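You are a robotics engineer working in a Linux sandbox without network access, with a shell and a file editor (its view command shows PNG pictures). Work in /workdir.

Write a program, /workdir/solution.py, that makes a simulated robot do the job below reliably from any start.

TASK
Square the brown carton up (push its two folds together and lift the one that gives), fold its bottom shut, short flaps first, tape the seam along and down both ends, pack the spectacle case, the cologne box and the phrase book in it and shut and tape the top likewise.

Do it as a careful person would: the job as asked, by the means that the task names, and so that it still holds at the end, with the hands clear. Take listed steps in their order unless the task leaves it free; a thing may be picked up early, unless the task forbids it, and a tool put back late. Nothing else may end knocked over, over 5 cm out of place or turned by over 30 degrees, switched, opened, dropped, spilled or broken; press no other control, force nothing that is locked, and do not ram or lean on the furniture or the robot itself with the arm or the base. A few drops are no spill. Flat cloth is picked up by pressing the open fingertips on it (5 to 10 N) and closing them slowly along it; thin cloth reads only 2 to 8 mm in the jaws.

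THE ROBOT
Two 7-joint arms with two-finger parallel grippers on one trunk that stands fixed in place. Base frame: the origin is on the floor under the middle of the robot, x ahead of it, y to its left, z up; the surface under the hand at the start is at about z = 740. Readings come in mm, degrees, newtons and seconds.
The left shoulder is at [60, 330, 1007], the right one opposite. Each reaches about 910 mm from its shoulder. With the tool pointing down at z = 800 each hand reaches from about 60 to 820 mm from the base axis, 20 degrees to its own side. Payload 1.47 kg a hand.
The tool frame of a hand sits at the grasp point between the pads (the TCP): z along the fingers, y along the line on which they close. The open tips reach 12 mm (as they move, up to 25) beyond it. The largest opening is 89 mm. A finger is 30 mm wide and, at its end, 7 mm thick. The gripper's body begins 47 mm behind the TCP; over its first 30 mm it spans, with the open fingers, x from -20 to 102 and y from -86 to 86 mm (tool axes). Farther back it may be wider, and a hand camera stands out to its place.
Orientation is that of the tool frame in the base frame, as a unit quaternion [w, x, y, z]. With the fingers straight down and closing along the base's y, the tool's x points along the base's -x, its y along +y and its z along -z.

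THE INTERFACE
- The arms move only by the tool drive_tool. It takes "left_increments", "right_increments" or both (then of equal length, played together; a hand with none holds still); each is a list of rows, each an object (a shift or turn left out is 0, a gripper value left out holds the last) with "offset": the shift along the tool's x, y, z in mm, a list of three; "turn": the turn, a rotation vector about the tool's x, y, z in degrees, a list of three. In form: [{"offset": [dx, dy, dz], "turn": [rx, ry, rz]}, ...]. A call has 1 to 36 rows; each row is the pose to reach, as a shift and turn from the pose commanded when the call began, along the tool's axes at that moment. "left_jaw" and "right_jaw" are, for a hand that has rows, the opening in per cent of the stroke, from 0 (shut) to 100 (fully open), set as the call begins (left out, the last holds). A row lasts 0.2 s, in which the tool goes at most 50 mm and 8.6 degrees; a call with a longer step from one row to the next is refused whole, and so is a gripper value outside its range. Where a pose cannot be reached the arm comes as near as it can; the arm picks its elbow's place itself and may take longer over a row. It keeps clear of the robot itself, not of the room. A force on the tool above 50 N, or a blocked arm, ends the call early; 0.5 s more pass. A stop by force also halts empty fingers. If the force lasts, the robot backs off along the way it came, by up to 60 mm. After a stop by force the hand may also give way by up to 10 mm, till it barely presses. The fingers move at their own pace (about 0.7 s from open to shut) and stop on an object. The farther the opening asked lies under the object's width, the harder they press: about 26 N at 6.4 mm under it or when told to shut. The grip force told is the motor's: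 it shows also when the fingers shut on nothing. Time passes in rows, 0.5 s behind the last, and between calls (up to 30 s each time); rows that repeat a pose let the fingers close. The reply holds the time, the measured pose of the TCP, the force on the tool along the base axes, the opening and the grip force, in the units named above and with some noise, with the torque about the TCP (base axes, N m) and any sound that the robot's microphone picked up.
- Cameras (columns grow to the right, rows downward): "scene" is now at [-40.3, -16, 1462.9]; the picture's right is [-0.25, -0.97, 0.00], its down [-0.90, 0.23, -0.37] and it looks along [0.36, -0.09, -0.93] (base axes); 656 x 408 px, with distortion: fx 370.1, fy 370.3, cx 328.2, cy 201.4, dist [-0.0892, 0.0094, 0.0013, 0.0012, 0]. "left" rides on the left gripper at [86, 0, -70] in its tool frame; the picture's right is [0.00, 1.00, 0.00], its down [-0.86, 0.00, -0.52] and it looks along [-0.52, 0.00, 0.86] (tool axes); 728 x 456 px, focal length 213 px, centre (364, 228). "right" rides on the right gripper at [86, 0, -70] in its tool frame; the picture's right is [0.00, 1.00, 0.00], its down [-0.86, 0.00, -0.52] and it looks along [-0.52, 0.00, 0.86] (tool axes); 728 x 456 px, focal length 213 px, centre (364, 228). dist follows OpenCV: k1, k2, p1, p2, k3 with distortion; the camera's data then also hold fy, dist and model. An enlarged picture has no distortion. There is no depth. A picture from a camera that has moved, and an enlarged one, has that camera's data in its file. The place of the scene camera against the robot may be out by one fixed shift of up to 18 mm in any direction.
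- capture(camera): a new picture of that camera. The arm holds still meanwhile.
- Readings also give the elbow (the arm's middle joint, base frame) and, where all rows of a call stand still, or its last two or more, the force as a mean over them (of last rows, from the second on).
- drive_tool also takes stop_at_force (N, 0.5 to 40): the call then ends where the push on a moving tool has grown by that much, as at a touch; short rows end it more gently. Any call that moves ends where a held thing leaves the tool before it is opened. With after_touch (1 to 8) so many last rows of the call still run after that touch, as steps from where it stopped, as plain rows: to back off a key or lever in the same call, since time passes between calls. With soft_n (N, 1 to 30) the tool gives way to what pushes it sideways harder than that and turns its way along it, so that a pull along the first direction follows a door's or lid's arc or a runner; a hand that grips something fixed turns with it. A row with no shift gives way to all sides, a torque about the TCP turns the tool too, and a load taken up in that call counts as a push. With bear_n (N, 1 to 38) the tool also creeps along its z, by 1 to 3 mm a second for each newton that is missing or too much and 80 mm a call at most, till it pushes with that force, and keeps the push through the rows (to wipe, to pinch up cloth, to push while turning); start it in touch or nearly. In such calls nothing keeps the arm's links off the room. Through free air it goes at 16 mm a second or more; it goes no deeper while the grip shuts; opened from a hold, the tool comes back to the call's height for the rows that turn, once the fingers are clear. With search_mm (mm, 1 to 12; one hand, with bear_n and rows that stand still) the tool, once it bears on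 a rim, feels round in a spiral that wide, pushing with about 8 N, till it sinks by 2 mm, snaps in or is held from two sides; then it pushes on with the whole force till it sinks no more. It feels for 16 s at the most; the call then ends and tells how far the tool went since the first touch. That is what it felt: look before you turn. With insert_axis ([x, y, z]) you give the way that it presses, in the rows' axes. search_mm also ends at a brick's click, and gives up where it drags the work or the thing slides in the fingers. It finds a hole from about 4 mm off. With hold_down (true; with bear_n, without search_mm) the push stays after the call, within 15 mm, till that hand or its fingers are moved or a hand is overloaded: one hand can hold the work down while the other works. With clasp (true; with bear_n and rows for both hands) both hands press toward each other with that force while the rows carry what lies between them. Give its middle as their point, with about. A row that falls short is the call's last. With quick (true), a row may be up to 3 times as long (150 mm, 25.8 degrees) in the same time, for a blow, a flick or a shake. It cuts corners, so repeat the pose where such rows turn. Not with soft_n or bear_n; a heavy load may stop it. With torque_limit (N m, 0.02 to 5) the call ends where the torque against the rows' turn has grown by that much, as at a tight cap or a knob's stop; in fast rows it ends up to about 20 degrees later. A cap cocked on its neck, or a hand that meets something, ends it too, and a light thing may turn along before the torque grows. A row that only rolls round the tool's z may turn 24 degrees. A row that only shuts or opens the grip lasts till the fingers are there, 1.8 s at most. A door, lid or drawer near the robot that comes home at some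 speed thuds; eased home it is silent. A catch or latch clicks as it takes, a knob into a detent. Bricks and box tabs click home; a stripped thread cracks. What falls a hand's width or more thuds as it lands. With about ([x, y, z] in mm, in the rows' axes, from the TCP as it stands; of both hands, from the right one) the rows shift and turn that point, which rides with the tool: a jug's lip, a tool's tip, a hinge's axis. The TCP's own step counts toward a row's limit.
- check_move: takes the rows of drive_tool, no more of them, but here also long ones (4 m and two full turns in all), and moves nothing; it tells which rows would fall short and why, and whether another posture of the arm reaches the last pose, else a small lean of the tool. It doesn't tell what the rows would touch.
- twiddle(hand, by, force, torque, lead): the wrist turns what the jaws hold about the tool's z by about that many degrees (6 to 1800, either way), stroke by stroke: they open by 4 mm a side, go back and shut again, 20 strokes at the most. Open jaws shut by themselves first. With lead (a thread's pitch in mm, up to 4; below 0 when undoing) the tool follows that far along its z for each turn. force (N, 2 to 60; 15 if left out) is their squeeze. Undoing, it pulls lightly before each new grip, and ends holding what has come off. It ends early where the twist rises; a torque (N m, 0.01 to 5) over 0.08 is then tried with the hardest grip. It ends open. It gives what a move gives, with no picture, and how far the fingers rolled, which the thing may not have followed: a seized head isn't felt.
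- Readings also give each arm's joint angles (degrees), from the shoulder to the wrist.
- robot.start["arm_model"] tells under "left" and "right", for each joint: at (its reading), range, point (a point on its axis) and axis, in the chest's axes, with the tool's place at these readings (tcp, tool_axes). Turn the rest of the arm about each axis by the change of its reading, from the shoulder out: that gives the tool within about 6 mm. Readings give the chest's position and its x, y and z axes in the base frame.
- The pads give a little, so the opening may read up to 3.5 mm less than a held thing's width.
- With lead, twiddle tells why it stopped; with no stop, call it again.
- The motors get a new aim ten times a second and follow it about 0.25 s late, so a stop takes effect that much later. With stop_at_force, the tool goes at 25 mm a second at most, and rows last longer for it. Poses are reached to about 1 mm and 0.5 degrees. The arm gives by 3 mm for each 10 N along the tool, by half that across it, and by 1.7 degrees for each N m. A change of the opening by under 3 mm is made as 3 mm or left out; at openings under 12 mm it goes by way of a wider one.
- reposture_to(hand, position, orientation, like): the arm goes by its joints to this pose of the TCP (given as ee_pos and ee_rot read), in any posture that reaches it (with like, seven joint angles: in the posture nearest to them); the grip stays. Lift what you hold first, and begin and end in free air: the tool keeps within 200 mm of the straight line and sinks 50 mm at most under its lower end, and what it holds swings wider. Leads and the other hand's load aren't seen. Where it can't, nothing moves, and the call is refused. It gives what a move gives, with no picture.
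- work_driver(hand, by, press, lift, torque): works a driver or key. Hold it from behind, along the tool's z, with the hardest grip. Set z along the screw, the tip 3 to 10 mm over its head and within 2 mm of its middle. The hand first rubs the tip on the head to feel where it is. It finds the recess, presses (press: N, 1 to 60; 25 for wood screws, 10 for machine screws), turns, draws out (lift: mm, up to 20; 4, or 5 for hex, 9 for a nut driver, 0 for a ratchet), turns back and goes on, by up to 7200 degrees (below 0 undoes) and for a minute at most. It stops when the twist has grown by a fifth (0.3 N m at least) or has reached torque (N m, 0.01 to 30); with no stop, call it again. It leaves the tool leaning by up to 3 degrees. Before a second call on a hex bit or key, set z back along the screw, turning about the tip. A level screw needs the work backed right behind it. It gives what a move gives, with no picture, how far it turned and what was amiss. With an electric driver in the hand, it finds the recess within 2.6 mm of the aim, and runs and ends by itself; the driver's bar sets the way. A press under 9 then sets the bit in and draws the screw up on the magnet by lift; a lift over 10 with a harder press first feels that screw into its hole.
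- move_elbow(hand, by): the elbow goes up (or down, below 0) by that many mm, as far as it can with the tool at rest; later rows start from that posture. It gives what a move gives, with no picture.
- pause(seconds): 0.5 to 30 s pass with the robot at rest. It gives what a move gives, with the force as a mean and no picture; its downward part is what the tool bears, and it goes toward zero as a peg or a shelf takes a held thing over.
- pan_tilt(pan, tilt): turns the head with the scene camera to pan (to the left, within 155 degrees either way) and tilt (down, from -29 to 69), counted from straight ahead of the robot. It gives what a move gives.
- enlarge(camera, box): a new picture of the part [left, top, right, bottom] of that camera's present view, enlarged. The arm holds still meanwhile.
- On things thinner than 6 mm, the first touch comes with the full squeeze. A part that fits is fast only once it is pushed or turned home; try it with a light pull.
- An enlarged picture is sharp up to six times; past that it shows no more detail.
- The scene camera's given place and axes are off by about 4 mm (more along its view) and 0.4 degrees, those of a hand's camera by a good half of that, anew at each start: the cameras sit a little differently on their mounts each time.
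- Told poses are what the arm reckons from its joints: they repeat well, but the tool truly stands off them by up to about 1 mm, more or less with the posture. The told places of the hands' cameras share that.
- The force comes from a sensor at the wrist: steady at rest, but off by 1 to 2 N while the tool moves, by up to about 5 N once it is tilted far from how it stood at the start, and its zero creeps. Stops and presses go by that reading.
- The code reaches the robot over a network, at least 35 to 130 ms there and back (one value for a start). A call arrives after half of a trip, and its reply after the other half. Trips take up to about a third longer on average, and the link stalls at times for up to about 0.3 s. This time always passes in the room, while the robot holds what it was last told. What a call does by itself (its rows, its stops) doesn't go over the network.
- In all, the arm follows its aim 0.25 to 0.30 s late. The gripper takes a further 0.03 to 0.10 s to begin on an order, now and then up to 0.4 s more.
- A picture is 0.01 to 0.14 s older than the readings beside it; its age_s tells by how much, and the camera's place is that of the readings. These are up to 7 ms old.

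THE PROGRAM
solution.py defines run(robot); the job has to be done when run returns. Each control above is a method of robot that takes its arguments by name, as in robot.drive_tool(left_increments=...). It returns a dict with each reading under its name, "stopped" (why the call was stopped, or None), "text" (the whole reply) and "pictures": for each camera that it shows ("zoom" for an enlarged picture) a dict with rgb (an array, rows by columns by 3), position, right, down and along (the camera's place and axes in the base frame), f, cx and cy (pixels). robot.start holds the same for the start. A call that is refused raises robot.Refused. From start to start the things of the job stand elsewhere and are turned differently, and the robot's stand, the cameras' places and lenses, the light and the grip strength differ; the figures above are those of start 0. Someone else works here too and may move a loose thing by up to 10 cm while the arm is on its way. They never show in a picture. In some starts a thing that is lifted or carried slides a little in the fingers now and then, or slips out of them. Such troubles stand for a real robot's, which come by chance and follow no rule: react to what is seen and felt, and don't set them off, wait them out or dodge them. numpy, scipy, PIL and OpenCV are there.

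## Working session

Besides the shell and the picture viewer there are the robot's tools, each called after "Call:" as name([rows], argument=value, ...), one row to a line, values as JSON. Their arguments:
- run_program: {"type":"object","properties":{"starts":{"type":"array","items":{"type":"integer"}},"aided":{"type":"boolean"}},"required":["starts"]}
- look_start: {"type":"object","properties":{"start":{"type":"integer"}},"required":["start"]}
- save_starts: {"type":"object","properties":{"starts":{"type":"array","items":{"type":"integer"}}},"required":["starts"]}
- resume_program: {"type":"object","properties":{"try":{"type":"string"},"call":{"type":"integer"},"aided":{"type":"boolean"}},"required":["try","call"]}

Start 0 reads:
time: 0.0
left_ee_pos: [384.1, 75.5, 1078.0]
left_ee_rot: [0.0, 0.0, 1.0, 0.0]
left_contact_force: [0.0, 0.0, 0.0]
left_torque: [0.0, 0.0, 0.0]
left_width: 88.9
left_finger_force: 0.1
left_joint angles: [41.2, -13.0, -2.7, 112.4, -0.6, 80.6, -141.4]
left_elbow: [51.1, 341.0, 1303.9]
right_ee_pos: [441.9, -311.3, 1051.6]
right_ee_rot: [0.0, 0.001, 1.0, 0.0]
right_contact_force: [0.0, 0.0, 0.0]
right_torque: [0.0, 0.0, 0.0]
right_width: 88.9
right_finger_force: 0.1
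right_joint angles: [71.3, -35.9, -51.8, 120.4, -27.5, 84.4, -151.6]
right_elbow: [52.0, -481.0, 1263.0]
chest position: [-0.0, -0.0, 1006.9]
chest axes: [[1.0, -0.0004, 0.0], [0.0004, 1.0, 0.0], [0.0, 0.0, 1.0]]
head pan, tilt: [-14.5, 68.2]
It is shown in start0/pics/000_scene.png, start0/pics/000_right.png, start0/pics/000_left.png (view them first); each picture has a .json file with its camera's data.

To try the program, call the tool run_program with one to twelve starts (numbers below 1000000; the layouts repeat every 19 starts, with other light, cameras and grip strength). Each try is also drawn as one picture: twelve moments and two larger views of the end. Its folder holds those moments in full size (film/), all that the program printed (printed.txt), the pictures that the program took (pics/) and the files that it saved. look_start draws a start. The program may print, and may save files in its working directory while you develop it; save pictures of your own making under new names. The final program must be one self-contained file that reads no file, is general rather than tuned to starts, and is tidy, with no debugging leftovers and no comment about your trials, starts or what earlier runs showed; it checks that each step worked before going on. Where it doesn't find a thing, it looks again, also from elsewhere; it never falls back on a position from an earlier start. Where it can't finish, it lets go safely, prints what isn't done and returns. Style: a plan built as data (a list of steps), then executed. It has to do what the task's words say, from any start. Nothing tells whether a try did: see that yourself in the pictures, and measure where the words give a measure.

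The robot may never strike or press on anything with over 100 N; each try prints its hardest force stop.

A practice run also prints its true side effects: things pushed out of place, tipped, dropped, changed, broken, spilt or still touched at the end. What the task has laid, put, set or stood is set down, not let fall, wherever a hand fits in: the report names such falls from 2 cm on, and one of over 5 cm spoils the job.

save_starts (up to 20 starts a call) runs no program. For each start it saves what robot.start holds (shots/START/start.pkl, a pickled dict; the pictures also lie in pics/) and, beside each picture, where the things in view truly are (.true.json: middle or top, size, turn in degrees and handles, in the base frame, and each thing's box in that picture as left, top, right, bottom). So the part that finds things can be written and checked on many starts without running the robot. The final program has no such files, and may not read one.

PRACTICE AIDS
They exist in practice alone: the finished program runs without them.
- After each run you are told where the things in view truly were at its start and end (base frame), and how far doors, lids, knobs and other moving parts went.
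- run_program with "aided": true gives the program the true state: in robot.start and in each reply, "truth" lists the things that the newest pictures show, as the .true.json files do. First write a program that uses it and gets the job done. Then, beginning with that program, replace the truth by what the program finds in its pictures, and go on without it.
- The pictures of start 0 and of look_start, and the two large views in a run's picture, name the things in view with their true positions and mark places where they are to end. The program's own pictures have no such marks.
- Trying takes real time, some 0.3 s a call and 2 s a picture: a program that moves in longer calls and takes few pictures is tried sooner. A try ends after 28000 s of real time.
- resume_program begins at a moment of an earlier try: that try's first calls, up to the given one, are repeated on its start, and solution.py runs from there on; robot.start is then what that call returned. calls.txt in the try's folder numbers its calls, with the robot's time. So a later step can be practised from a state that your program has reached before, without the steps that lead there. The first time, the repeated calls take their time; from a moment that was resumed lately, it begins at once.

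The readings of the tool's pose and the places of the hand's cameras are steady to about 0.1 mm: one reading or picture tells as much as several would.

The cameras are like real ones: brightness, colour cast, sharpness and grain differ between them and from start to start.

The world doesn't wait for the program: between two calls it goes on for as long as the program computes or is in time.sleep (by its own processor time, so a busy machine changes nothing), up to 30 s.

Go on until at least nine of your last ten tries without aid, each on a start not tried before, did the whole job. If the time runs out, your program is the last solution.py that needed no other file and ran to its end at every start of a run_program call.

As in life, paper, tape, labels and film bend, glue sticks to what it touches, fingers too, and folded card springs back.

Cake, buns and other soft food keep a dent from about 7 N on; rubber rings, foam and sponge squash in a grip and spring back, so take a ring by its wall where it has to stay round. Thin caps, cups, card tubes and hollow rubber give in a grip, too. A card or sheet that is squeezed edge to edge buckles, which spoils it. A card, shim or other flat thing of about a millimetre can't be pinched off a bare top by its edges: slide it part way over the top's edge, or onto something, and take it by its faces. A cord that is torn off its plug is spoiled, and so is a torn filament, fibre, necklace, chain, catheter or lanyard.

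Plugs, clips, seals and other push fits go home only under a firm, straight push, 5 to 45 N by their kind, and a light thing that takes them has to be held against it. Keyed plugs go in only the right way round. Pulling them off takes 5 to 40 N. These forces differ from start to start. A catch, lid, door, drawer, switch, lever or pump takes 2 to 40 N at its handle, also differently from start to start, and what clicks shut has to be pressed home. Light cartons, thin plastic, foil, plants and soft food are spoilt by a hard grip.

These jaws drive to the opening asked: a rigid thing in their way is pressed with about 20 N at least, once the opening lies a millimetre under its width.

```bash
cd /workdir; ls -laR . | head -60; nproc; free -g; python3 -c "import sys; print(sys.version)"; pip list 2>/dev/null | head -80
```

```text
.:
total 16
drwxr-xr-x  4 agent agent 4096 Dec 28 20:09 .
drwxr-xr-x 22 root  root  4096 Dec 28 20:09 ..
drwxr-xr-x  2 agent agent 4096 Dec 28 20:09 pics
drwxr-xr-x  3 agent agent 4096 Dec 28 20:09 start0

./pics:
total 8
drwxr-xr-x 2 agent agent 4096 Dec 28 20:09 .
drwxr-xr-x 4 agent agent 4096 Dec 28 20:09 ..

./start0:
total 12
drwxr-xr-x 3 agent agent 4096 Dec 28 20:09 .
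drwxr-xr-x 4 agent agent 4096 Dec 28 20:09 ..
drwxr-xr-x 2 agent agent 4096 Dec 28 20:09 pics

./start0/pics:
total 1260
drwxr-xr-x 2 agent agent   4096 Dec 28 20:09 .
drwxr-xr-x 3 agent agent   4096 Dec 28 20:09 ..
-rw-r--r-- 1 agent agent    191 Jan  1  1970 000_left.json
-rw-r--r-- 1 agent agent 415129 Jan  1  1970 000_left.png
-rw-r--r-- 1 agent agent    191 Jan  1  1970 000_right.json
-rw-r--r-- 1 agent agent 440600 Jan  1  1970 000_right.png
-rw-r--r-- 1 agent agent    274 Jan  1  1970 000_scene.json
-rw-r--r-- 1 agent agent 407540 Jan  1  1970 000_scene.png
2
               total        used        free      shared  buff/cache   available
Mem:               3           0           3           0           0           3
Swap:              0           0           0
3.13.15 (main, Aug  5 2026, 12:25:43) [GCC 15.3.0]
```

View /workdir/start0/pics/000_scene.png

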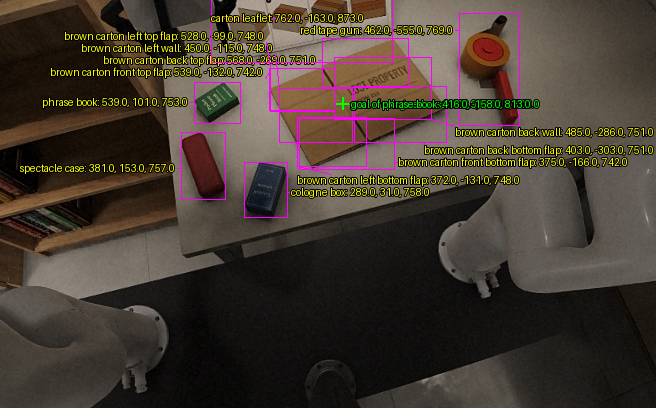

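View /workdir/start0/pics/000_right.png

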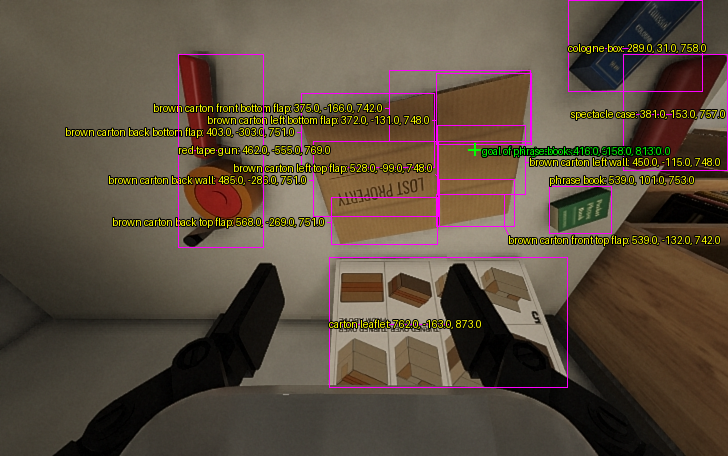

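View /workdir/start0/pics/000_left.png

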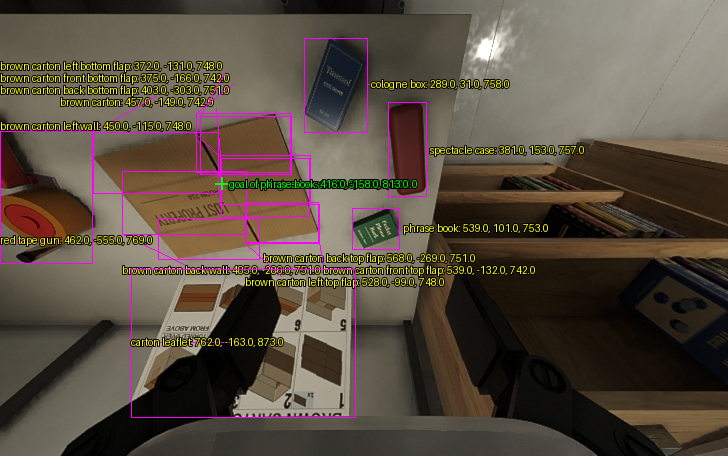

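Call:
save_starts(starts=[0,1,2,3,4,5,6,7,8,9,10,11,12,13,14,15,16,17,18])

```text
shots/0: start.pkl, pics/000_scene.true.json, pics/000_right.true.json, pics/000_left.true.json
shots/1: start.pkl, pics/000_scene.true.json, pics/000_right.true.json, pics/000_left.true.json
shots/2: start.pkl, pics/000_scene.true.json, pics/000_right.true.json, pics/000_left.true.json
shots/3: start.pkl, pics/000_scene.true.json, pics/000_right.true.json, pics/000_left.true.json
shots/4: start.pkl, pics/000_scene.true.json, pics/000_right.true.json, pics/000_left.true.json
shots/5: start.pkl, pics/000_scene.true.json, pics/000_right.true.json, pics/000_left.true.json
shots/6: start.pkl, pics/000_scene.true.json, pics/000_right.true.json, pics/000_left.true.json
shots/7: start.pkl, pics/000_scene.true.json, pics/000_right.true.json, pics/000_left.true.json
shots/8: start.pkl, pics/000_scene.true.json, pics/000_right.true.json, pics/000_left.true.json
shots/9: start.pkl, pics/000_scene.true.json, pics/000_right.true.json, pics/000_left.true.json
shots/10: start.pkl, pics/000_scene.true.json, pics/000_right.true.json, pics/000_left.true.json
shots/11: start.pkl, pics/000_scene.true.json, pics/000_right.true.json, pics/000_left.true.json
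shots/12: start.pkl, pics/000_scene.true.json, pics/000_right.true.json, pics/000_left.true.json
shots/13: start.pkl, pics/000_scene.true.json, pics/000_right.true.json, pics/000_left.true.json
shots/14: start.pkl, pics/000_scene.true.json, pics/000_right.true.json, pics/000_left.true.json
shots/15: start.pkl, pics/000_scene.true.json, pics/000_right.true.json, pics/000_left.true.json
shots/16: start.pkl, pics/000_scene.true.json, pics/000_right.true.json, pics/000_left.true.json
shots/17: start.pkl, pics/000_scene.true.json, pics/000_right.true.json, pics/000_left.true.json
shots/18: start.pkl, pics/000_scene.true.json, pics/000_right.true.json, pics/000_left.true.json
```

```bash
cd /workdir; cat start0/pics/*.json; python3 -c "
import numpy, scipy, cv2, PIL
print(numpy.__version__, scipy.__version__, cv2.__version__, PIL.__version__)
"; python3 -c "import matplotlib" ; python3 -c "import mujoco"; python3 -c "import numba"; which gcc g++ ffmpeg
```

```text
{"position": [298.2, 76.1, 1148.3], "right": [0.0014, 1.0, 0.0008], "down": [0.856, -0.0016, 0.5169], "along": [0.5169, -0.0001, -0.856], "f": 212.8, "cx": 364.0, "cy": 228.0, "age_s": 0.036}{"position": [357.2, -310.4, 1122.4], "right": [0.0021, 1.0, 0.0014], "down": [0.856, -0.0025, 0.5169], "along": [0.517, 0.0001, -0.856], "f": 212.8, "cx": 364.0, "cy": 228.0, "age_s": 0.031}{"position": [-40.3, -16.0, 1462.9], "right": [-0.2508, -0.968, 0.0], "down": [-0.8988, 0.2328, -0.3714], "along": [0.3595, -0.0931, -0.9285], "f": 370.1, "cx": 328.2, "cy": 201.4, "fy": 370.3, "dist": [-0.0892, 0.0094, 0.0013, 0.0012, 0], "model": "radial", "age_s": 0.024}2.3.5 1.16.1 4.12.0 12.3.0Traceback (most recent call last):
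  File "<string>", line 1, in <module>
    import matplotlib
ModuleNotFoundError: No module named 'matplotlib'
Traceback (most recent call last):
  File "<string>", line 1, in <module>
    import numba
ModuleNotFoundError: No module named 'numba'
which: no gcc in (/usr/local/sbin:/usr/local/bin:/usr/sbin:/usr/bin:/sbin:/bin)
which: no g++ in (/usr/local/sbin:/usr/local/bin:/usr/sbin:/usr/bin:/sbin:/bin)
which: no ffmpeg in (/usr/local/sbin:/usr/local/bin:/usr/sbin:/usr/bin:/sbin:/bin)
```

```bash
cd /workdir; python3 -c "import mujoco; print(mujoco.__version__)"; ls shots/0 shots/0/pics; cat shots/0/pics/000_scene.true.json; echo; python3 -c "
import pickle
d=pickle.load(open('shots/0/start.pkl','rb'))
for k,v in d.items():
    if k=='pictures':
        for c,p in v.items(): print(c,{a:(b.shape if hasattr(b,'shape') and b.ndim>1 else b) for a,b in p.items()})
    else: print(k,v)
"
```

```text
3.10.0
shots/0:
pics
start.pkl

shots/0/pics:
000_left.json
000_left.png
000_left.true.json
000_right.json
000_right.png
000_right.true.json
000_scene.json
000_scene.png
000_scene.true.json
{"time_s": 0.0, "things": [{"name": "brown carton", "centre": [457.0, -149.0, 742.0], "size": [210.0, 96.0, 4.0], "yaw": -78.0, "tilt": 0, "foot_top_z": [740.0, 743.0]}, {"name": "spectacle case", "centre": [381.0, 153.0, 757.0], "size": [150.0, 54.0, 34.0], "yaw": 11.0, "tilt": 0, "foot_top_z": [740.0, 774.0], "box": [181, 132, 225, 199]}, {"name": "brown carton inside", "top": [416.0, -158.0, 813.0], "size": [198.0, 128.0], "yaw": -78.0}, {"name": "cologne box", "centre": [289.0, 31.0, 758.0], "size": [56.0, 100.0, 36.0], "yaw": 62.0, "tilt": 0, "foot_top_z": [740.0, 776.0], "box": [244, 162, 287, 217]}, {"name": "phrase book", "centre": [539.0, 101.0, 753.0], "size": [58.0, 84.0, 26.0], "yaw":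 25.0, "tilt": 0, "foot_top_z": [740.0, 766.0], "box": [194, 82, 240, 123]}, {"name": "brown carton back bottom flap", "centre": [403.0, -303.0, 751.0], "handles": [[383.0, -342.0, 751.0]], "moves": "turns", "axis": [0.2, -0.98, 0.0], "pivot": [438.0, -296.0, 751.0], "now": 0.0, "shut_open": [90.0, 0.0], "box": [354, 86, 446, 142]}, {"name": "brown carton back wall", "centre": [485.0, -286.0, 751.0], "moves": "turns", "axis": [-0.98, -0.2, 0.0], "pivot": [507.0, -389.0, 749.0], "now": 178.0, "shut_open": [90.0, 0.0], "box": [334, 57, 431, 119]}, {"name": "brown carton back top flap", "centre": [568.0, -269.0, 751.0], "handles": [[594.0, -264.0, 751.0]], "moves": "turns", "axis": [-0.2, 0.98, 0.0], "pivot": [533.0, -276.0, 751.0], "now": 0.0, "shut_open": [90.0, 0.0], "box": [322, 38, 408, 87]}, {"name": "brown carton front bottom flap", "centre": [375.0, -166.0, 742.0], "handles": [[342.0, -138.0, 742.0]], "moves": "turns", "axis": [-0.2, 0.98, 0.0], "pivot": [410.0, -159.0, 742.0], "now": 0.0, "shut_open": [90.0, 0.0], "box": [299, 118, 394, 169]}, {"name": "brown carton left bottom flap", "centre": [372.0, -131.0, 748.0], "handles": [[350.0, -158.0, 749.0]], "moves": "turns", "axis": [0.2, -0.98, 0.03], "pivot": [407.0, -124.0, 748.0], "now": 0.0, "shut_open": [90.0, 0.0], "box": [297, 117, 366, 166]}, {"name": "brown carton left wall", "centre": [450.0, -115.0, 748.0], "moves": "turns", "axis": [-0.98, -0.2, 0.0], "pivot": [464.0, -183.0, 749.0], "now": 2.0, "shut_open": [90.0, 0.0], "box": [279, 88, 352, 142]}, {"name": "brown carton front top flap", "centre": [539.0, -132.0, 742.0], "handles": [[566.0, -127.0, 742.0]], "moves": "turns", "axis": [0.2, -0.98, 0.0], "pivot": [504.0, -139.0, 742.0], "now": 0.0, "shut_open": [90.0, 0.0], "box": [269, 68, 334, 110]}, {"name":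 "red tape gun", "centre": [462.0, -555.0, 769.0], "size": [307.0, 125.0, 58.0], "yaw": -14.0, "tilt": 0, "foot_top_z": [740.0, 798.0], "handles": [[367.0, -549.0, 769.0]], "box": [459, 13, 519, 125]}, {"name": "brown carton left top flap", "centre": [528.0, -99.0, 748.0], "handles": [[555.0, -93.0, 748.0]], "moves": "turns", "axis": [-0.2, 0.98, -0.03], "pivot": [493.0, -106.0, 748.0], "now": 0.0, "shut_open": [90.0, 0.0], "box": [270, 68, 334, 111]}, {"name": "carton leaflet", "centre": [762.0, -163.0, 873.0], "size": [420.0, 193.0, 265.0], "yaw": -89.0, "tilt": 0, "foot_top_z": [740.0, 1005.0], "box": [211, -22, 392, 62]}]}
stopped None
text time: 0.0
left_ee_pos: [384.1, 75.5, 1078.0]
left_ee_rot: [0.0, 0.0, 1.0, 0.0]
left_contact_force: [0.0, 0.0, 0.0]
left_torque: [0.0, 0.0, 0.0]
left_width: 88.9
left_finger_force: 0.1
left_joint angles: [41.2, -13.0, -2.7, 112.4, -0.6, 80.6, -141.4]
left_elbow: [51.1, 341.0, 1303.9]
right_ee_pos: [441.9, -311.3, 1051.6]
right_ee_rot: [0.0, 0.001, 1.0, 0.0]
right_contact_force: [0.0, 0.0, 0.0]
right_torque: [0.0, 0.0, 0.0]
right_width: 88.9
right_finger_force: 0.1
right_joint angles: [71.3, -35.9, -51.8, 120.4, -27.5, 84.4, -151.6]
right_elbow: [52.0, -481.0, 1263.0]
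chest position: [-0.0, -0.0, 1006.9]
chest axes: [[1.0, -0.0004, 0.0], [0.0004, 1.0, 0.0], [0.0, 0.0, 1.0]]
head pan, tilt: [-14.5, 68.2]
time 0.0
left_ee_pos [384.1, 75.5, 1078.0]
left_ee_rot [0.0, 0.0, 1.0, 0.0]
left_contact_force [0.0, 0.0, 0.0]
left_torque [0.0, 0.0, 0.0]
left_width 88.9
left_finger_force 0.1
left_joint angles [41.2, -13.0, -2.7, 112.4, -0.6, 80.6, -141.4]
left_elbow [51.1, 341.0, 1303.9]
right_ee_pos [441.9, -311.3, 1051.6]
right_ee_rot [0.0, 0.001, 1.0, 0.0]
right_contact_force [0.0, 0.0, 0.0]
right_torque [0.0, 0.0, 0.0]
right_width 88.9
right_finger_force 0.1
right_joint angles [71.3, -35.9, -51.8, 120.4, -27.5, 84.4, -151.6]
right_elbow [52.0, -481.0, 1263.0]
chest position [-0.0, -0.0, 1006.9]
chest axes [[1.0, -0.0004, 0.0], [0.0004, 1.0, 0.0], [0.0, 0.0, 1.0]]
head pan, tilt [-14.5, 68.2]
scene {'position': array([ -40.3,  -16. , 1462.9]), 'right': array([-0.2508, -0.968 ,  0.    ]), 'down': array([-0.8988,  0.2328, -0.3714]), 'along': array([ 0.3595, -0.0931, -0.9285]), 'f': 370.1, 'cx': 328.2, 'cy': 201.4, 'fy': 370.3, 'dist': array([-0.0892,  0.0094,  0.0013,  0.0012,  0.    ]), 'model': 'radial', 'age_s': 0.024, 'rgb': (408, 656, 3)}
right {'position': array([ 357.2, -310.4, 1122.4]), 'right': array([0.0021, 1.    , 0.0014]), 'down': array([ 0.856 , -0.0025,  0.5169]), 'along': array([ 5.17e-01,  1.00e-04, -8.56e-01]), 'f': 212.8, 'cx': 364.0, 'cy': 228.0, 'age_s': 0.031, 'rgb': (456, 728, 3)}
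left {'position': array([ 298.2,   76.1, 1148.3]), 'right': array([1.4e-03, 1.0e+00, 8.0e-04]), 'down': array([ 0.856 , -0.0016,  0.5169]), 'along': array([ 5.169e-01, -1.000e-04, -8.560e-01]), 'f': 212.8, 'cx': 364.0, 'cy': 228.0, 'age_s': 0.036, 'rgb': (456, 728, 3)}
arm_model {'left': {'at': [41.19, -12.97, -2.7, 112.38, -0.59, 80.56, -141.35], 'range': [[-175.0, 175.0], [-116.0, 118.0], [-175.0, 175.0], [-3.0, 181.0], [-175.0, 175.0], [-95.0, 178.0], [-175.0, 175.0]], 'point': [[60.0, 330.0, 0.0], [60.0, 330.0, 0.0], [10.5, 373.3, 285.5], [50.6, 341.5, 297.3], [324.9, 123.1, 317.6], [324.9, 123.1, 317.6], [384.2, 75.6, 220.6]], 'axis': [[0.0, 0.0, -1.0], [0.6586, 0.7525, 0.0], [0.1689, -0.1478, -0.9745], [0.6233, 0.7819, -0.0106], [-0.7703, 0.6163, 0.1638], [0.6247, 0.7809, -0.0004], [0.0001, 0.0004, 1.0]], 'slides': [False, False, False, False, False, False, False], 'tcp': [384.2, 75.6, 70.8], 'tool_axes': [[-1.0, 0.0002, 0.0001], [0.0002, 1.0, -0.0004], [-0.0001, -0.0004, -1.0]]}, 'right': {'at': [71.28, -35.86, -51.78, 120.41, -27.53, 84.39, -151.56], 'range': [[-175.0, 175.0], [-116.0, 118.0], [-175.0, 175.0], [-3.0, 181.0], [-175.0, 175.0], [-95.0, 178.0], [-175.0, 175.0]], 'point': [[60.0, -330.0, 0.0], [60.0, -330.0, 0.0], [4.9, -492.6, 237.5], [52.4, -480.9, 256.5], [375.3, -347.2, 291.4], [375.3, -347.2, 291.4], [442.1, -311.1, 194.4]], 'axis': [[0.0, 0.0, 1.0], [-0.9471, 0.321, 0.0], [-0.188, -0.5548, 0.8105], [-0.3816, 0.8016, 0.4602], [0.8756, 0.473, -0.0977], [-0.4752, 0.8799, 0.0002], [-0.0001, 0.0002, -1.0]], 'slides': [False, False, False, False, False, False, False], 'tcp': [442.1, -311.0, 44.6], 'tool_axes': [[-1.0, 0.0011, 0.0001], [0.0011, 1.0, 0.0002], [-0.0001, 0.0002, -1.0]]}}
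```

```bash
cd /workdir; python3 -c "
import pickle, numpy as np
from PIL import Image
ims=[pickle.load(open(f'shots/{i}/start.pkl','rb'))['pictures']['scene']['rgb'] for i in range(19)]
print([i.shape for i in ims])
ims=[np.array(Image.fromarray(i).resize((656,408))) for i in ims]
ims.append(ims[0]*0)
for k in range(2):
    sub=ims[k*10:k*10+10]+[ims[-1]]*2
    Image.fromarray(np.vstack([np.hstack(sub[r*3:r*3+3]) for r in range(4)])).save(f'/tmp/m{k}.png')
"
```

```text
[(408, 656, 3), (408, 656, 3), (408, 656, 3), (408, 656, 3), (408, 656, 3), (408, 656, 3), (408, 656, 3), (408, 656, 3), (408, 656, 3), (408, 656, 3), (408, 656, 3), (408, 656, 3), (408, 656, 3), (408, 656, 3), (408, 656, 3), (408, 656, 3), (408, 656, 3), (408, 656, 3), (408, 656, 3)]
```

View /tmp/m0.png

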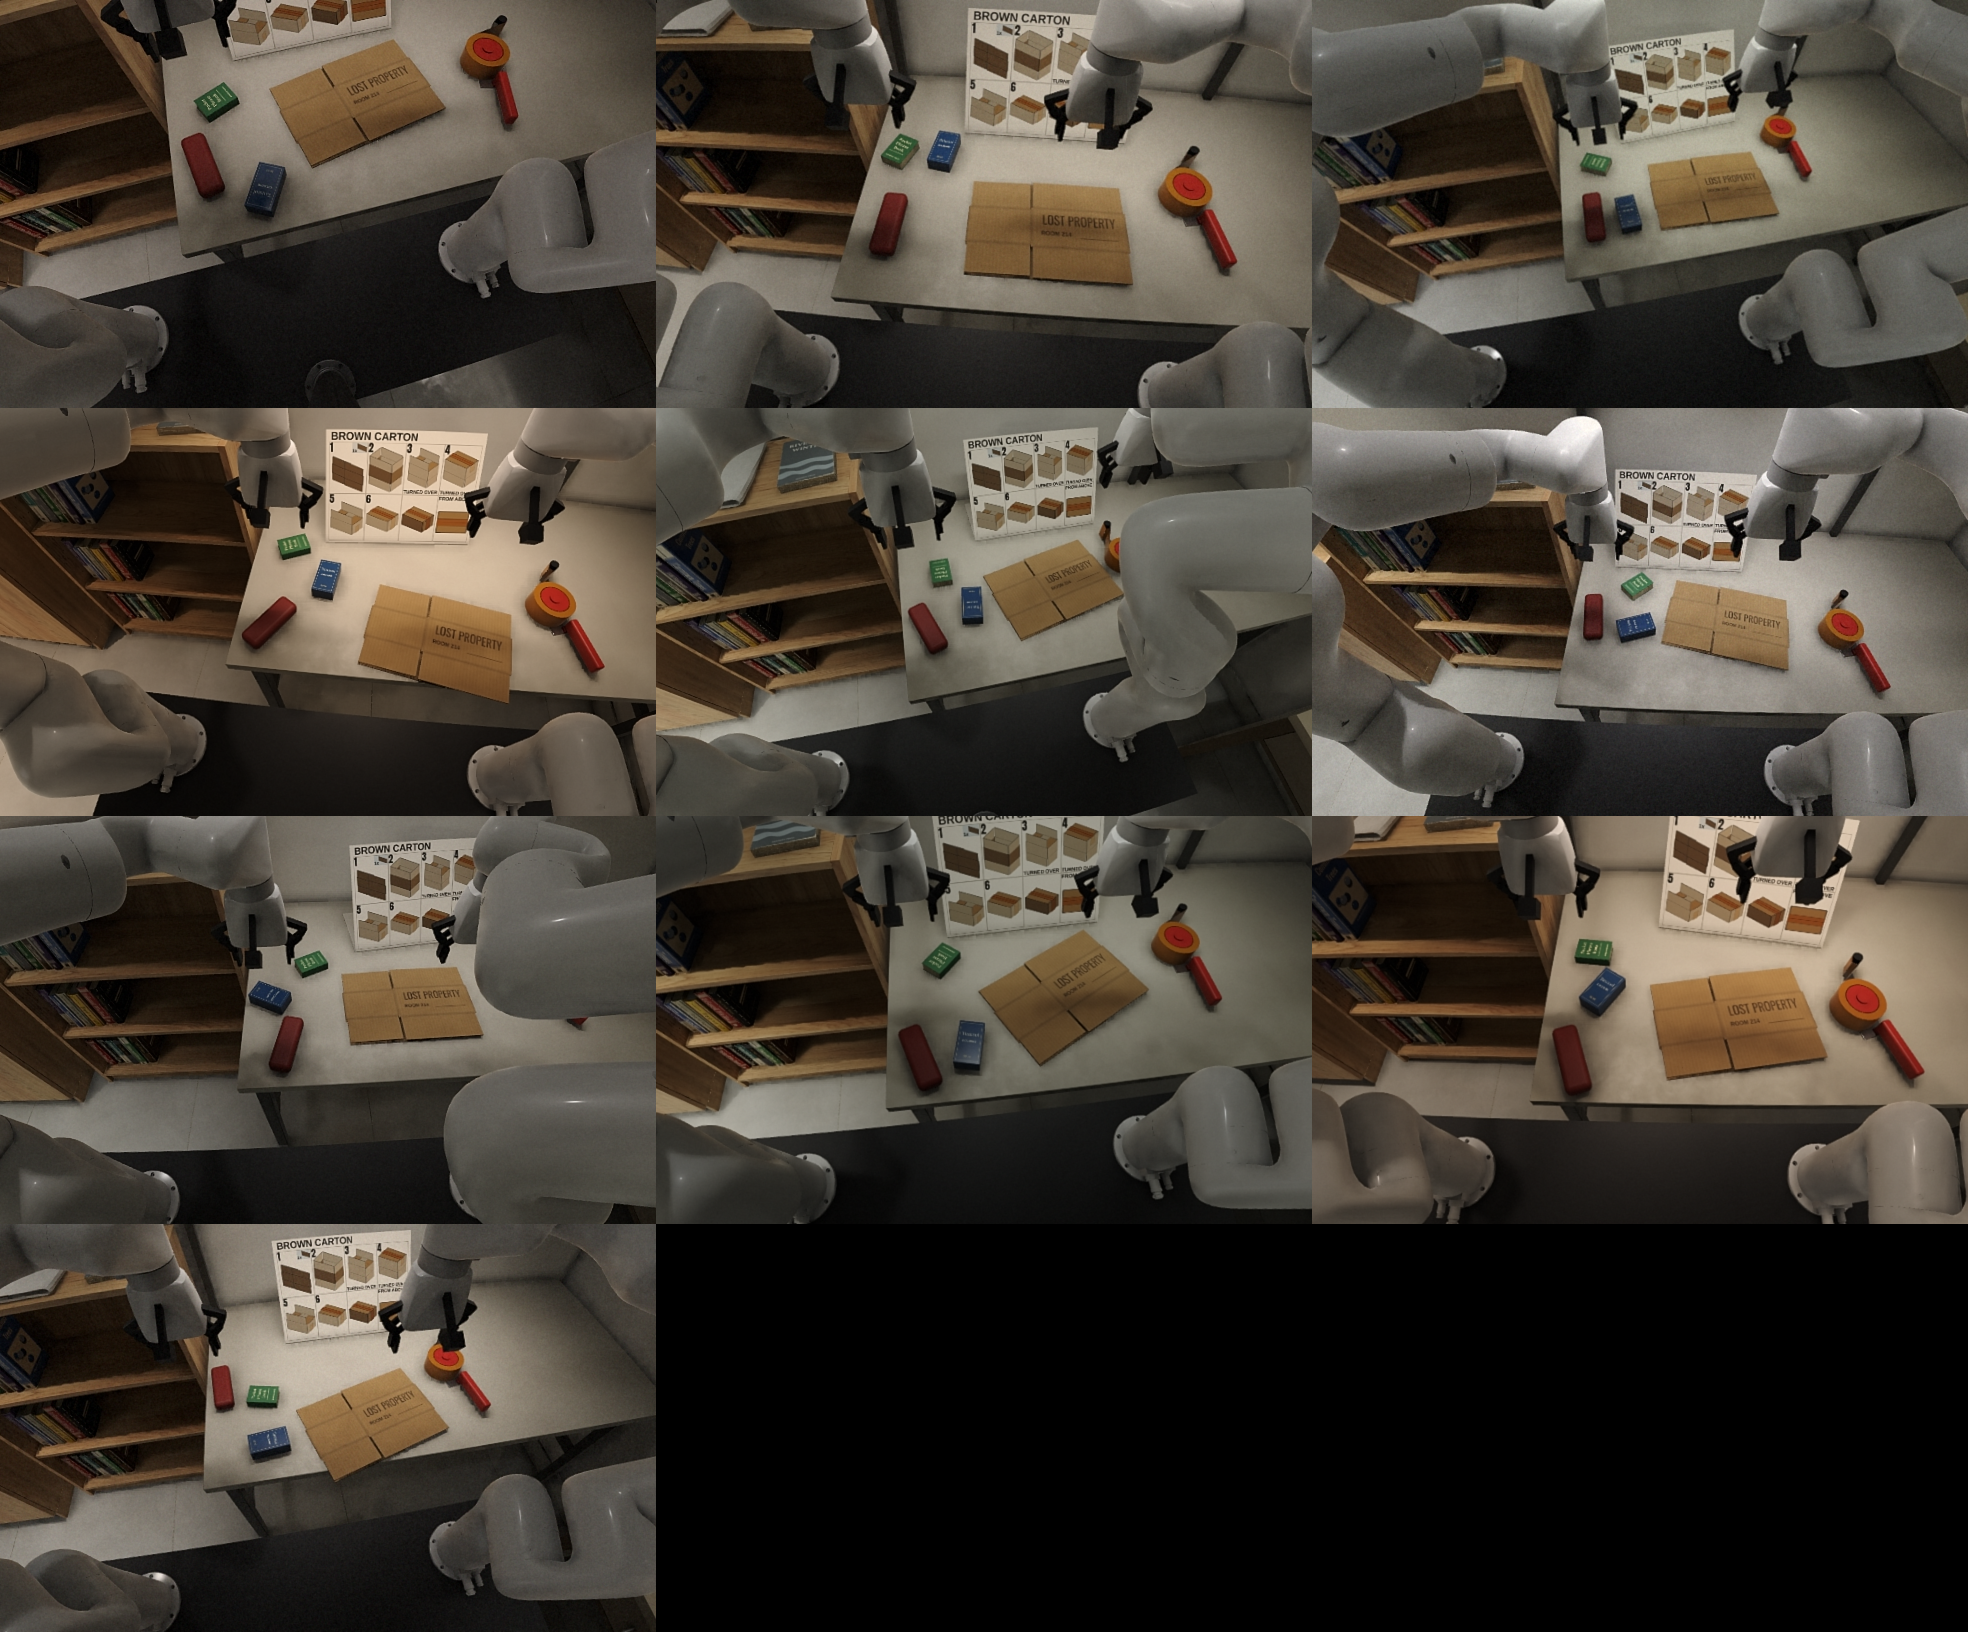

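View /tmp/m1.png

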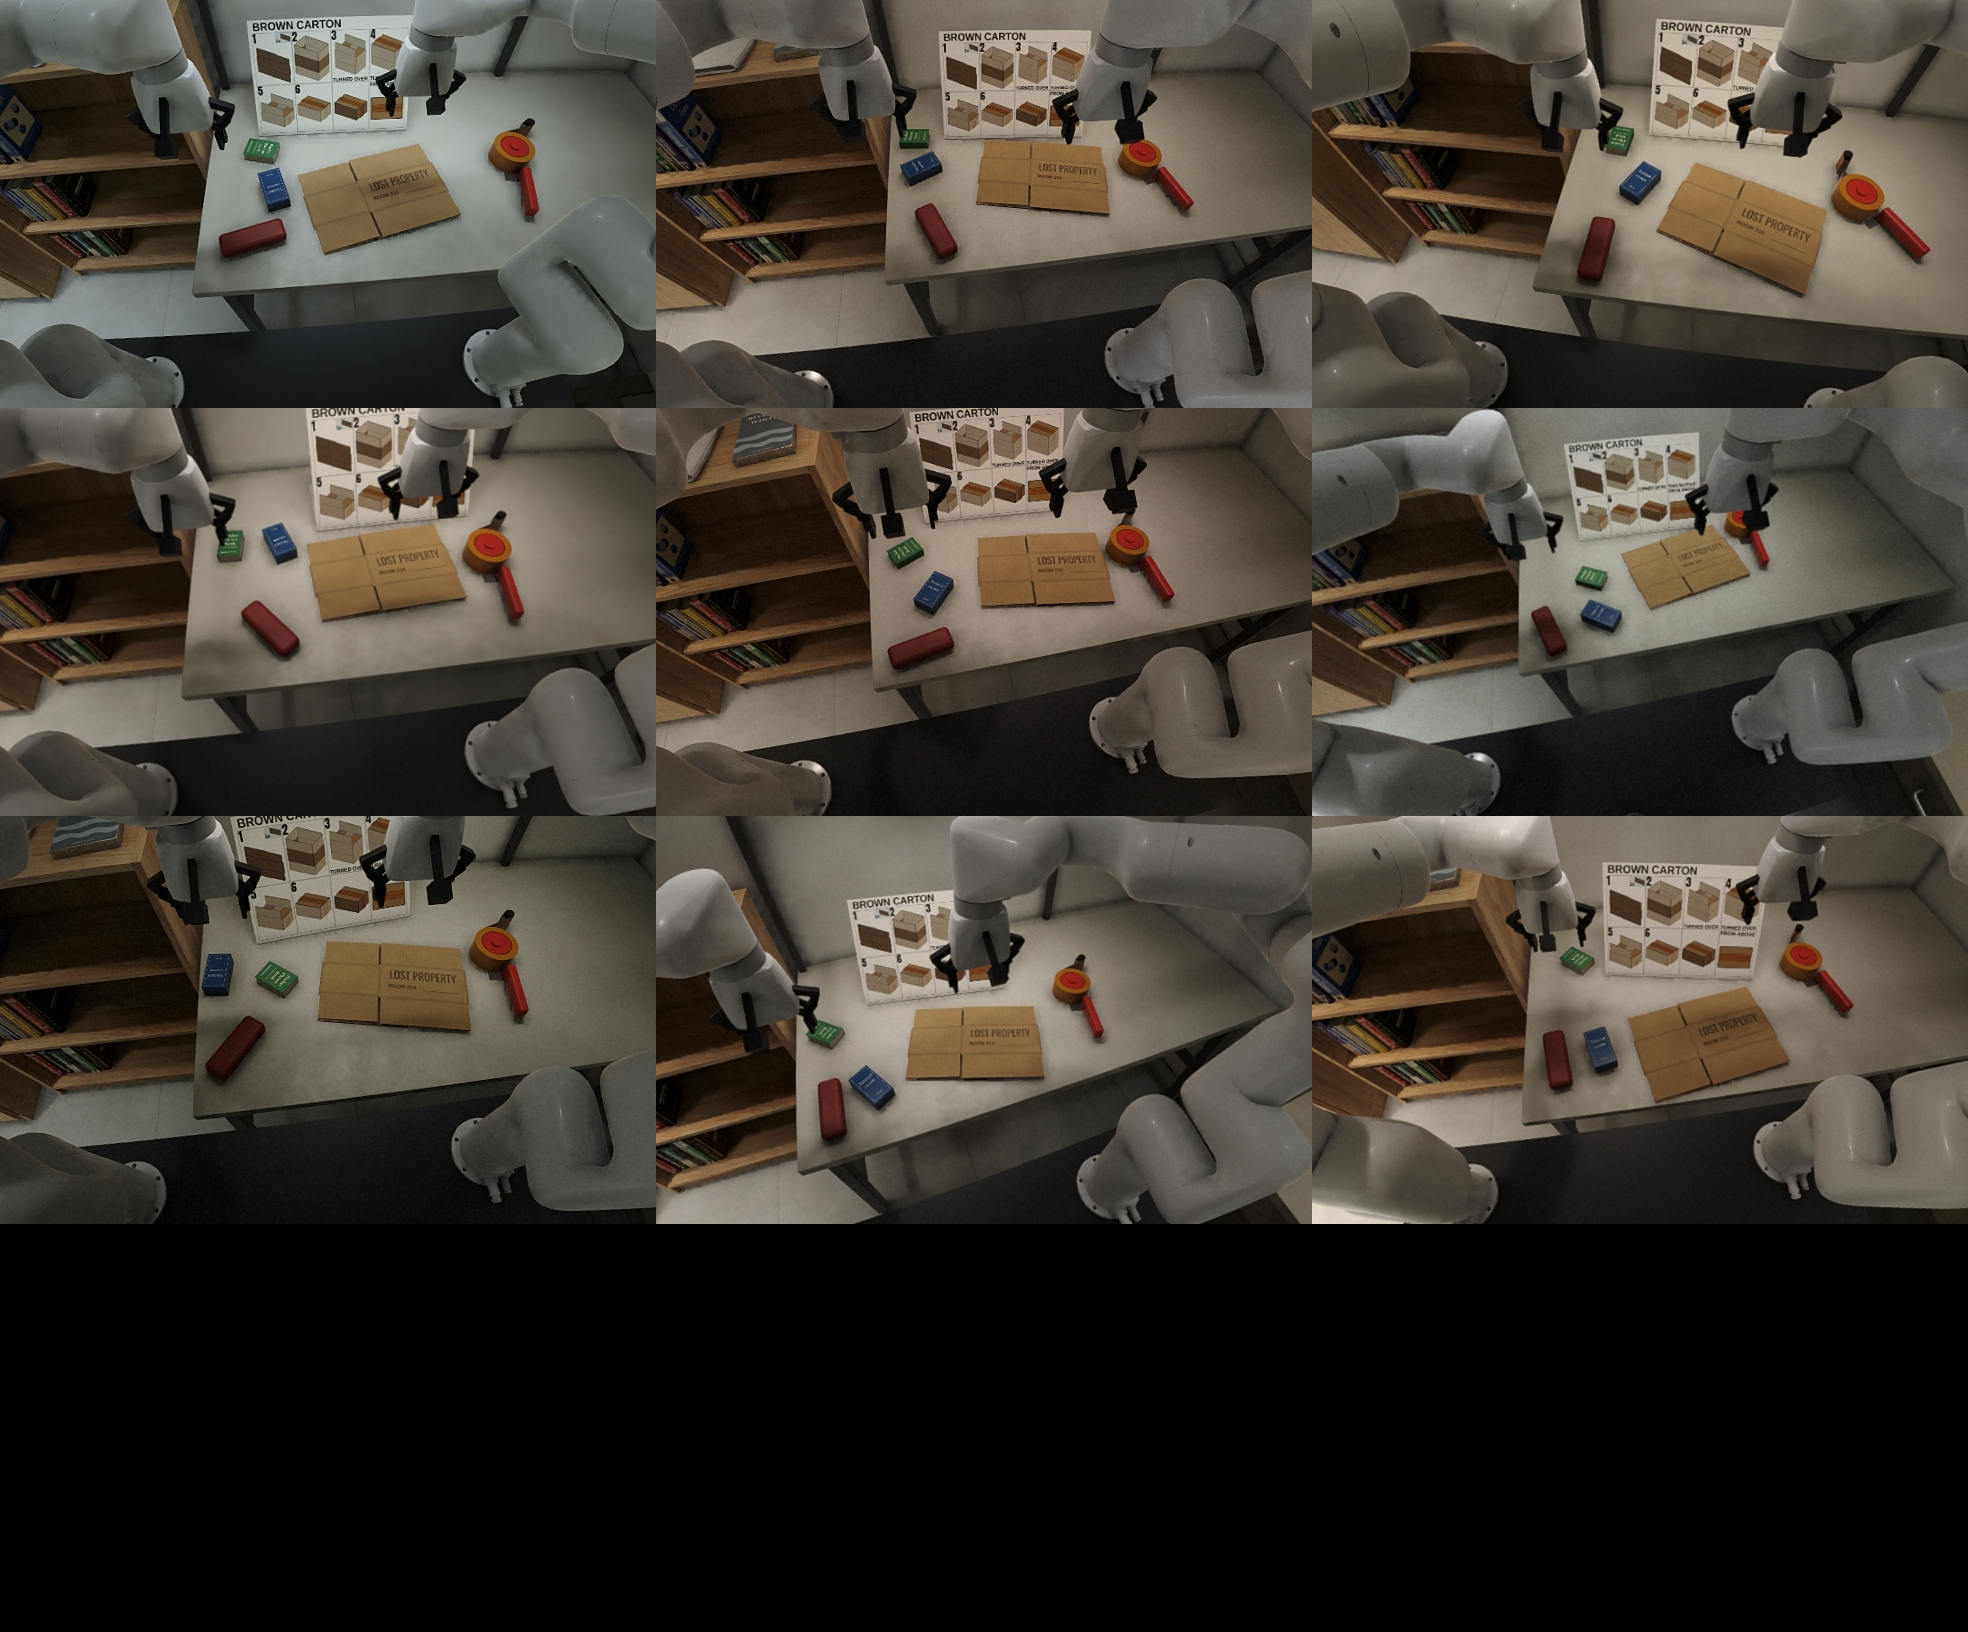

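```bash
cd /workdir; python3 -c "
import json,pickle
for i in range(19):
    T={}
    for c in ['scene','left','right']:
        for t in json.load(open(f'shots/{i}/pics/000_{c}.true.json'))['things']: T[t['name']]=t
    d=pickle.load(open(f'shots/{i}/start.pkl','rb'))
    print('--',i,d['chest position'],d['head pan, tilt'])
    print('   '+' | '.join(f\"{n[:14]} {[int(x) for x in t.get('centre',t.get('top'))]} {[int(x) for x in t['size']]} {int(t['yaw'])}\" for n,t in T.items() if 'size' in t))
"
```

```text
-- 0 [-0.0, -0.0, 1006.9] [-14.5, 68.2]
   brown carton [457, -149, 742] [210, 96, 4] -78 | spectacle case [381, 153, 757] [150, 54, 34] 11 | brown carton i [416, -158, 813] [198, 128] -78 | cologne box [289, 31, 758] [56, 100, 36] 62 | phrase book [539, 101, 753] [58, 84, 26] 25 | red tape gun [462, -555, 769] [307, 125, 58] -14 | carton leaflet [762, -163, 873] [420, 193, 265] -89
-- 1 [0.2, 0.1, 1007.1] [4.2, 56.2]
   brown carton [390, -40, 742] [210, 96, 4] -90 | spectacle case [370, 235, 757] [150, 54, 34] -2 | brown carton i [348, -40, 813] [198, 128] -90 | cologne box [584, 142, 758] [56, 100, 36] -100 | phrase book [579, 252, 753] [58, 84, 26] -113 | carton leaflet [759, -110, 873] [420, 193, 265] -90 | red tape gun [464, -446, 769] [307, 125, 58] 10 | grey paperback [730, 470, 1055] [129, 198, 10] -84
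-- 2 [-0.2, -0.1, 1006.9] [-10.5, 56.1]
   brown carton [458, -249, 742] [210, 96, 4] -92 | spectacle case [412, 34, 757] [150, 54, 34] -180 | brown carton i [416, -247, 813] [198, 128] -92 | cologne box [402, -61, 758] [56, 100, 36] -86 | phrase book [602, 9, 753] [58, 84, 26] 153 | red tape gun [587, -620, 769] [307, 125, 58] -5 | carton leaflet [799, -283, 873] [420, 193, 265] -84 | grey paperback [780, 270, 1055] [129, 198, 10] -84
-- 3 [0.1, -0.1, 1007.0] [5.8, 57.6]
   brown carton [379, -158, 742] [210, 96, 4] -102 | spectacle case [364, 185, 757] [150, 54, 34] -34 | brown carton i [337, -150, 813] [198, 128] -102 | cologne box [506, 60, 758] [56, 100, 36] -98 | phrase book [618, 166, 753] [58, 84, 26] 23 | red tape gun [445, -539, 769] [307, 125, 58] 15 | carton leaflet [765, -123, 873] [420, 193, 265] -85 | grey paperback [780, 420, 1055] [129, 198, 10] -84
-- 4 [-0.1, 0.0, 1006.9] [-11.7, 58.0]
   brown carton [440, -253, 742] [210, 96, 4] -77 | spectacle case [382, 56, 757] [150, 54, 34] 19 | brown carton i [399, -262, 813] [198, 128] -77 | cologne box [426, -73, 758] [56, 100, 36] 81 | phrase book [561, -3, 753] [58, 84, 26] 91 | red tape gun [481, -596, 769] [307, 125, 58] 34 | carton leaflet [775, -338, 873] [420, 193, 265] -89
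-- 5 [-0.0, -0.1, 1007.0] [2.3, 54.4]
   brown carton [478, -163, 742] [210, 96, 4] -102 | spectacle case [456, 157, 757] [150, 54, 34] 7 | brown carton i [436, -154, 813] [198, 128] -102 | cologne box [421, 33, 758] [56, 100, 36] 18 | phrase book [576, 36, 753] [58, 84, 26] -139 | grey paperback [730, 370, 1055] [129, 198, 10] -84
-- 6 [-0.1, -0.0, 1007.1] [-3.5, 54.7]
   brown carton [523, -201, 742] [210, 96, 4] -89 | spectacle case [407, 57, 757] [150, 54, 34] 166 | brown carton i [481, -201, 813] [198, 128] -89 | cologne box [552, 103, 758] [56, 100, 36] 152 | phrase book [676, -10, 753] [58, 84, 26] 25 | red tape gun [537, -630, 769] [307, 125, 58] 36
-- 7 [0.0, 0.0, 1007.0] [-6.6, 59.8]
   brown carton [408, -192, 742] [210, 96, 4] -62 | spectacle case [301, 98, 757] [150, 54, 34] -162 | brown carton i [371, -212, 813] [198, 128] -62 | cologne box [316, -11, 758] [56, 100, 36] -103 | phrase book [562, 38, 753] [58, 84, 26] 49 | carton leaflet [749, -188, 873] [420, 193, 265] -88 | grey paperback [730, 320, 1055] [129, 198, 10] -84
-- 8 [0.0, 0.0, 1007.1] [1.1, 59.6]
   brown carton [383, -134, 742] [210, 96, 4] -81 | spectacle case [286, 146, 757] [150, 54, 34] -161 | brown carton i [341, -140, 813] [198, 128] -81 | cologne box [453, 92, 758] [56, 100, 36] -124 | phrase book [572, 122, 753] [58, 84, 26] -6 | grey paperback [730, 370, 1055] [129, 198, 10] -84
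-- 9 [-0.0, -0.0, 1007.0] [-10.0, 57.2]
   brown carton [408, -159, 742] [210, 96, 4] -74 | spectacle case [601, 173, 757] [150, 54, 34] -174 | brown carton i [367, -171, 813] [198, 128] -74 | cologne box [392, 52, 758] [56, 100, 36] -174 | phrase book [548, 58, 753] [58, 84, 26] -12 | red tape gun [541, -501, 769] [307, 125, 58] 9 | grey paperback [830, 370, 1055] [129, 198, 10] -84
-- 10 [0.1, -0.2, 1007.1] [-4.6, 56.7]
   brown carton [456, -91, 742] [210, 96, 4] -77 | spectacle case [367, 142, 757] [150, 54, 34] 104 | brown carton i [415, -100, 813] [198, 128] -77 | cologne box [497, 94, 758] [56, 100, 36] 105 | phrase book [633, 129, 753] [58, 84, 26] 164 | carton leaflet [788, -73, 873] [420, 193, 265] -91 | red tape gun [523, -539, 769] [307, 125, 58] -14
-- 11 [0.1, 0.0, 1007.0] [-7.4, 54.7]
   brown carton [576, -185, 742] [210, 96, 4] -104 | spectacle case [409, 49, 757] [150, 54, 34] 21 | brown carton i [535, -175, 813] [198, 128] -104 | cologne box [612, 78, 758] [56, 100, 36] 24 | phrase book [738, 97, 753] [58, 84, 26] -7 | grey paperback [830, 320, 1055] [129, 198, 10] -84
-- 12 [-0.0, 0.1, 1007.1] [7.3, 54.8]
   brown carton [496, -109, 742] [210, 96, 4] -110 | spectacle case [352, 152, 757] [150, 54, 34] 177 | brown carton i [456, -95, 813] [198, 128] -110 | cologne box [543, 79, 758] [56, 100, 36] -119 | phrase book [685, 155, 753] [58, 84, 26] 83 | red tape gun [534, -479, 769] [307, 125, 58] 34 | carton leaflet [826, -128, 873] [420, 193, 265] -89
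-- 13 [-0.0, 0.1, 1007.0] [-6.9, 57.9]
   brown carton [514, -129, 742] [210, 96, 4] -87 | spectacle case [381, 82, 757] [150, 54, 34] -142 | brown carton i [472, -132, 813] [198, 128] -87 | cologne box [624, 48, 758] [56, 100, 36] 109 | phrase book [637, 174, 753] [58, 84, 26] -96 | red tape gun [488, -467, 769] [307, 125, 58] -6 | carton leaflet [767, -259, 873] [420, 193, 265] -89
-- 14 [0.0, -0.1, 1007.1] [-11.5, 59.0]
   spectacle case [321, 55, 757] [150, 54, 34] 101 | brown carton i [466, -217, 813] [198, 128] -99 | cologne box [466, 5, 758] [56, 100, 36] -130 | phrase book [619, 68, 753] [58, 84, 26] 26 | red tape gun [473, -552, 769] [307, 125, 58] 2
-- 15 [-0.0, -0.1, 1006.9] [-12.0, 57.0]
   brown carton [554, -229, 742] [210, 96, 4] -79 | spectacle case [403, 137, 757] [150, 54, 34] -162 | brown carton i [513, -237, 813] [198, 128] -79 | cologne box [417, -11, 758] [56, 100, 36] -36 | phrase book [560, -1, 753] [58, 84, 26] -30
-- 16 [0.1, -0.0, 1006.9] [-7.6, 59.7]
   brown carton [481, -174, 742] [210, 96, 4] -102 | spectacle case [335, 131, 757] [150, 54, 34] 141 | brown carton i [440, -165, 813] [198, 128] -102 | cologne box [535, 173, 758] [56, 100, 36] 83 | phrase book [505, 34, 753] [58, 84, 26] 139 | grey paperback [730, 370, 1055] [129, 198, 10] -84
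-- 17 [0.1, -0.0, 1007.2] [-19.8, 48.9]
   brown carton [526, -129, 742] [210, 96, 4] -109 | spectacle case [420, 186, 757] [150, 54, 34] -179 | brown carton i [486, -115, 813] [198, 128] -109 | cologne box [443, 87, 758] [56, 100, 36] -58 | phrase book [656, 189, 753] [58, 84, 26] 139 | carton leaflet [797, -156, 873] [420, 193, 265] -100
-- 18 [-0.1, 0.1, 1007.0] [-8.1, 57.1]
   brown carton [339, -163, 742] [210, 96, 4] -81 | spectacle case [340, 138, 757] [150, 54, 34] 8 | brown carton i [297, -169, 813] [198, 128] -81 | cologne box [351, 33, 758] [56, 100, 36] -78 | phrase book [655, 81, 753] [58, 84, 26] 138 | carton leaflet [650, -222, 873] [420, 193, 265] -100 | red tape gun [515, -580, 769] [307, 125, 58] 11 | grey paperback [730, 370, 1055] [129, 198, 10] -84
```

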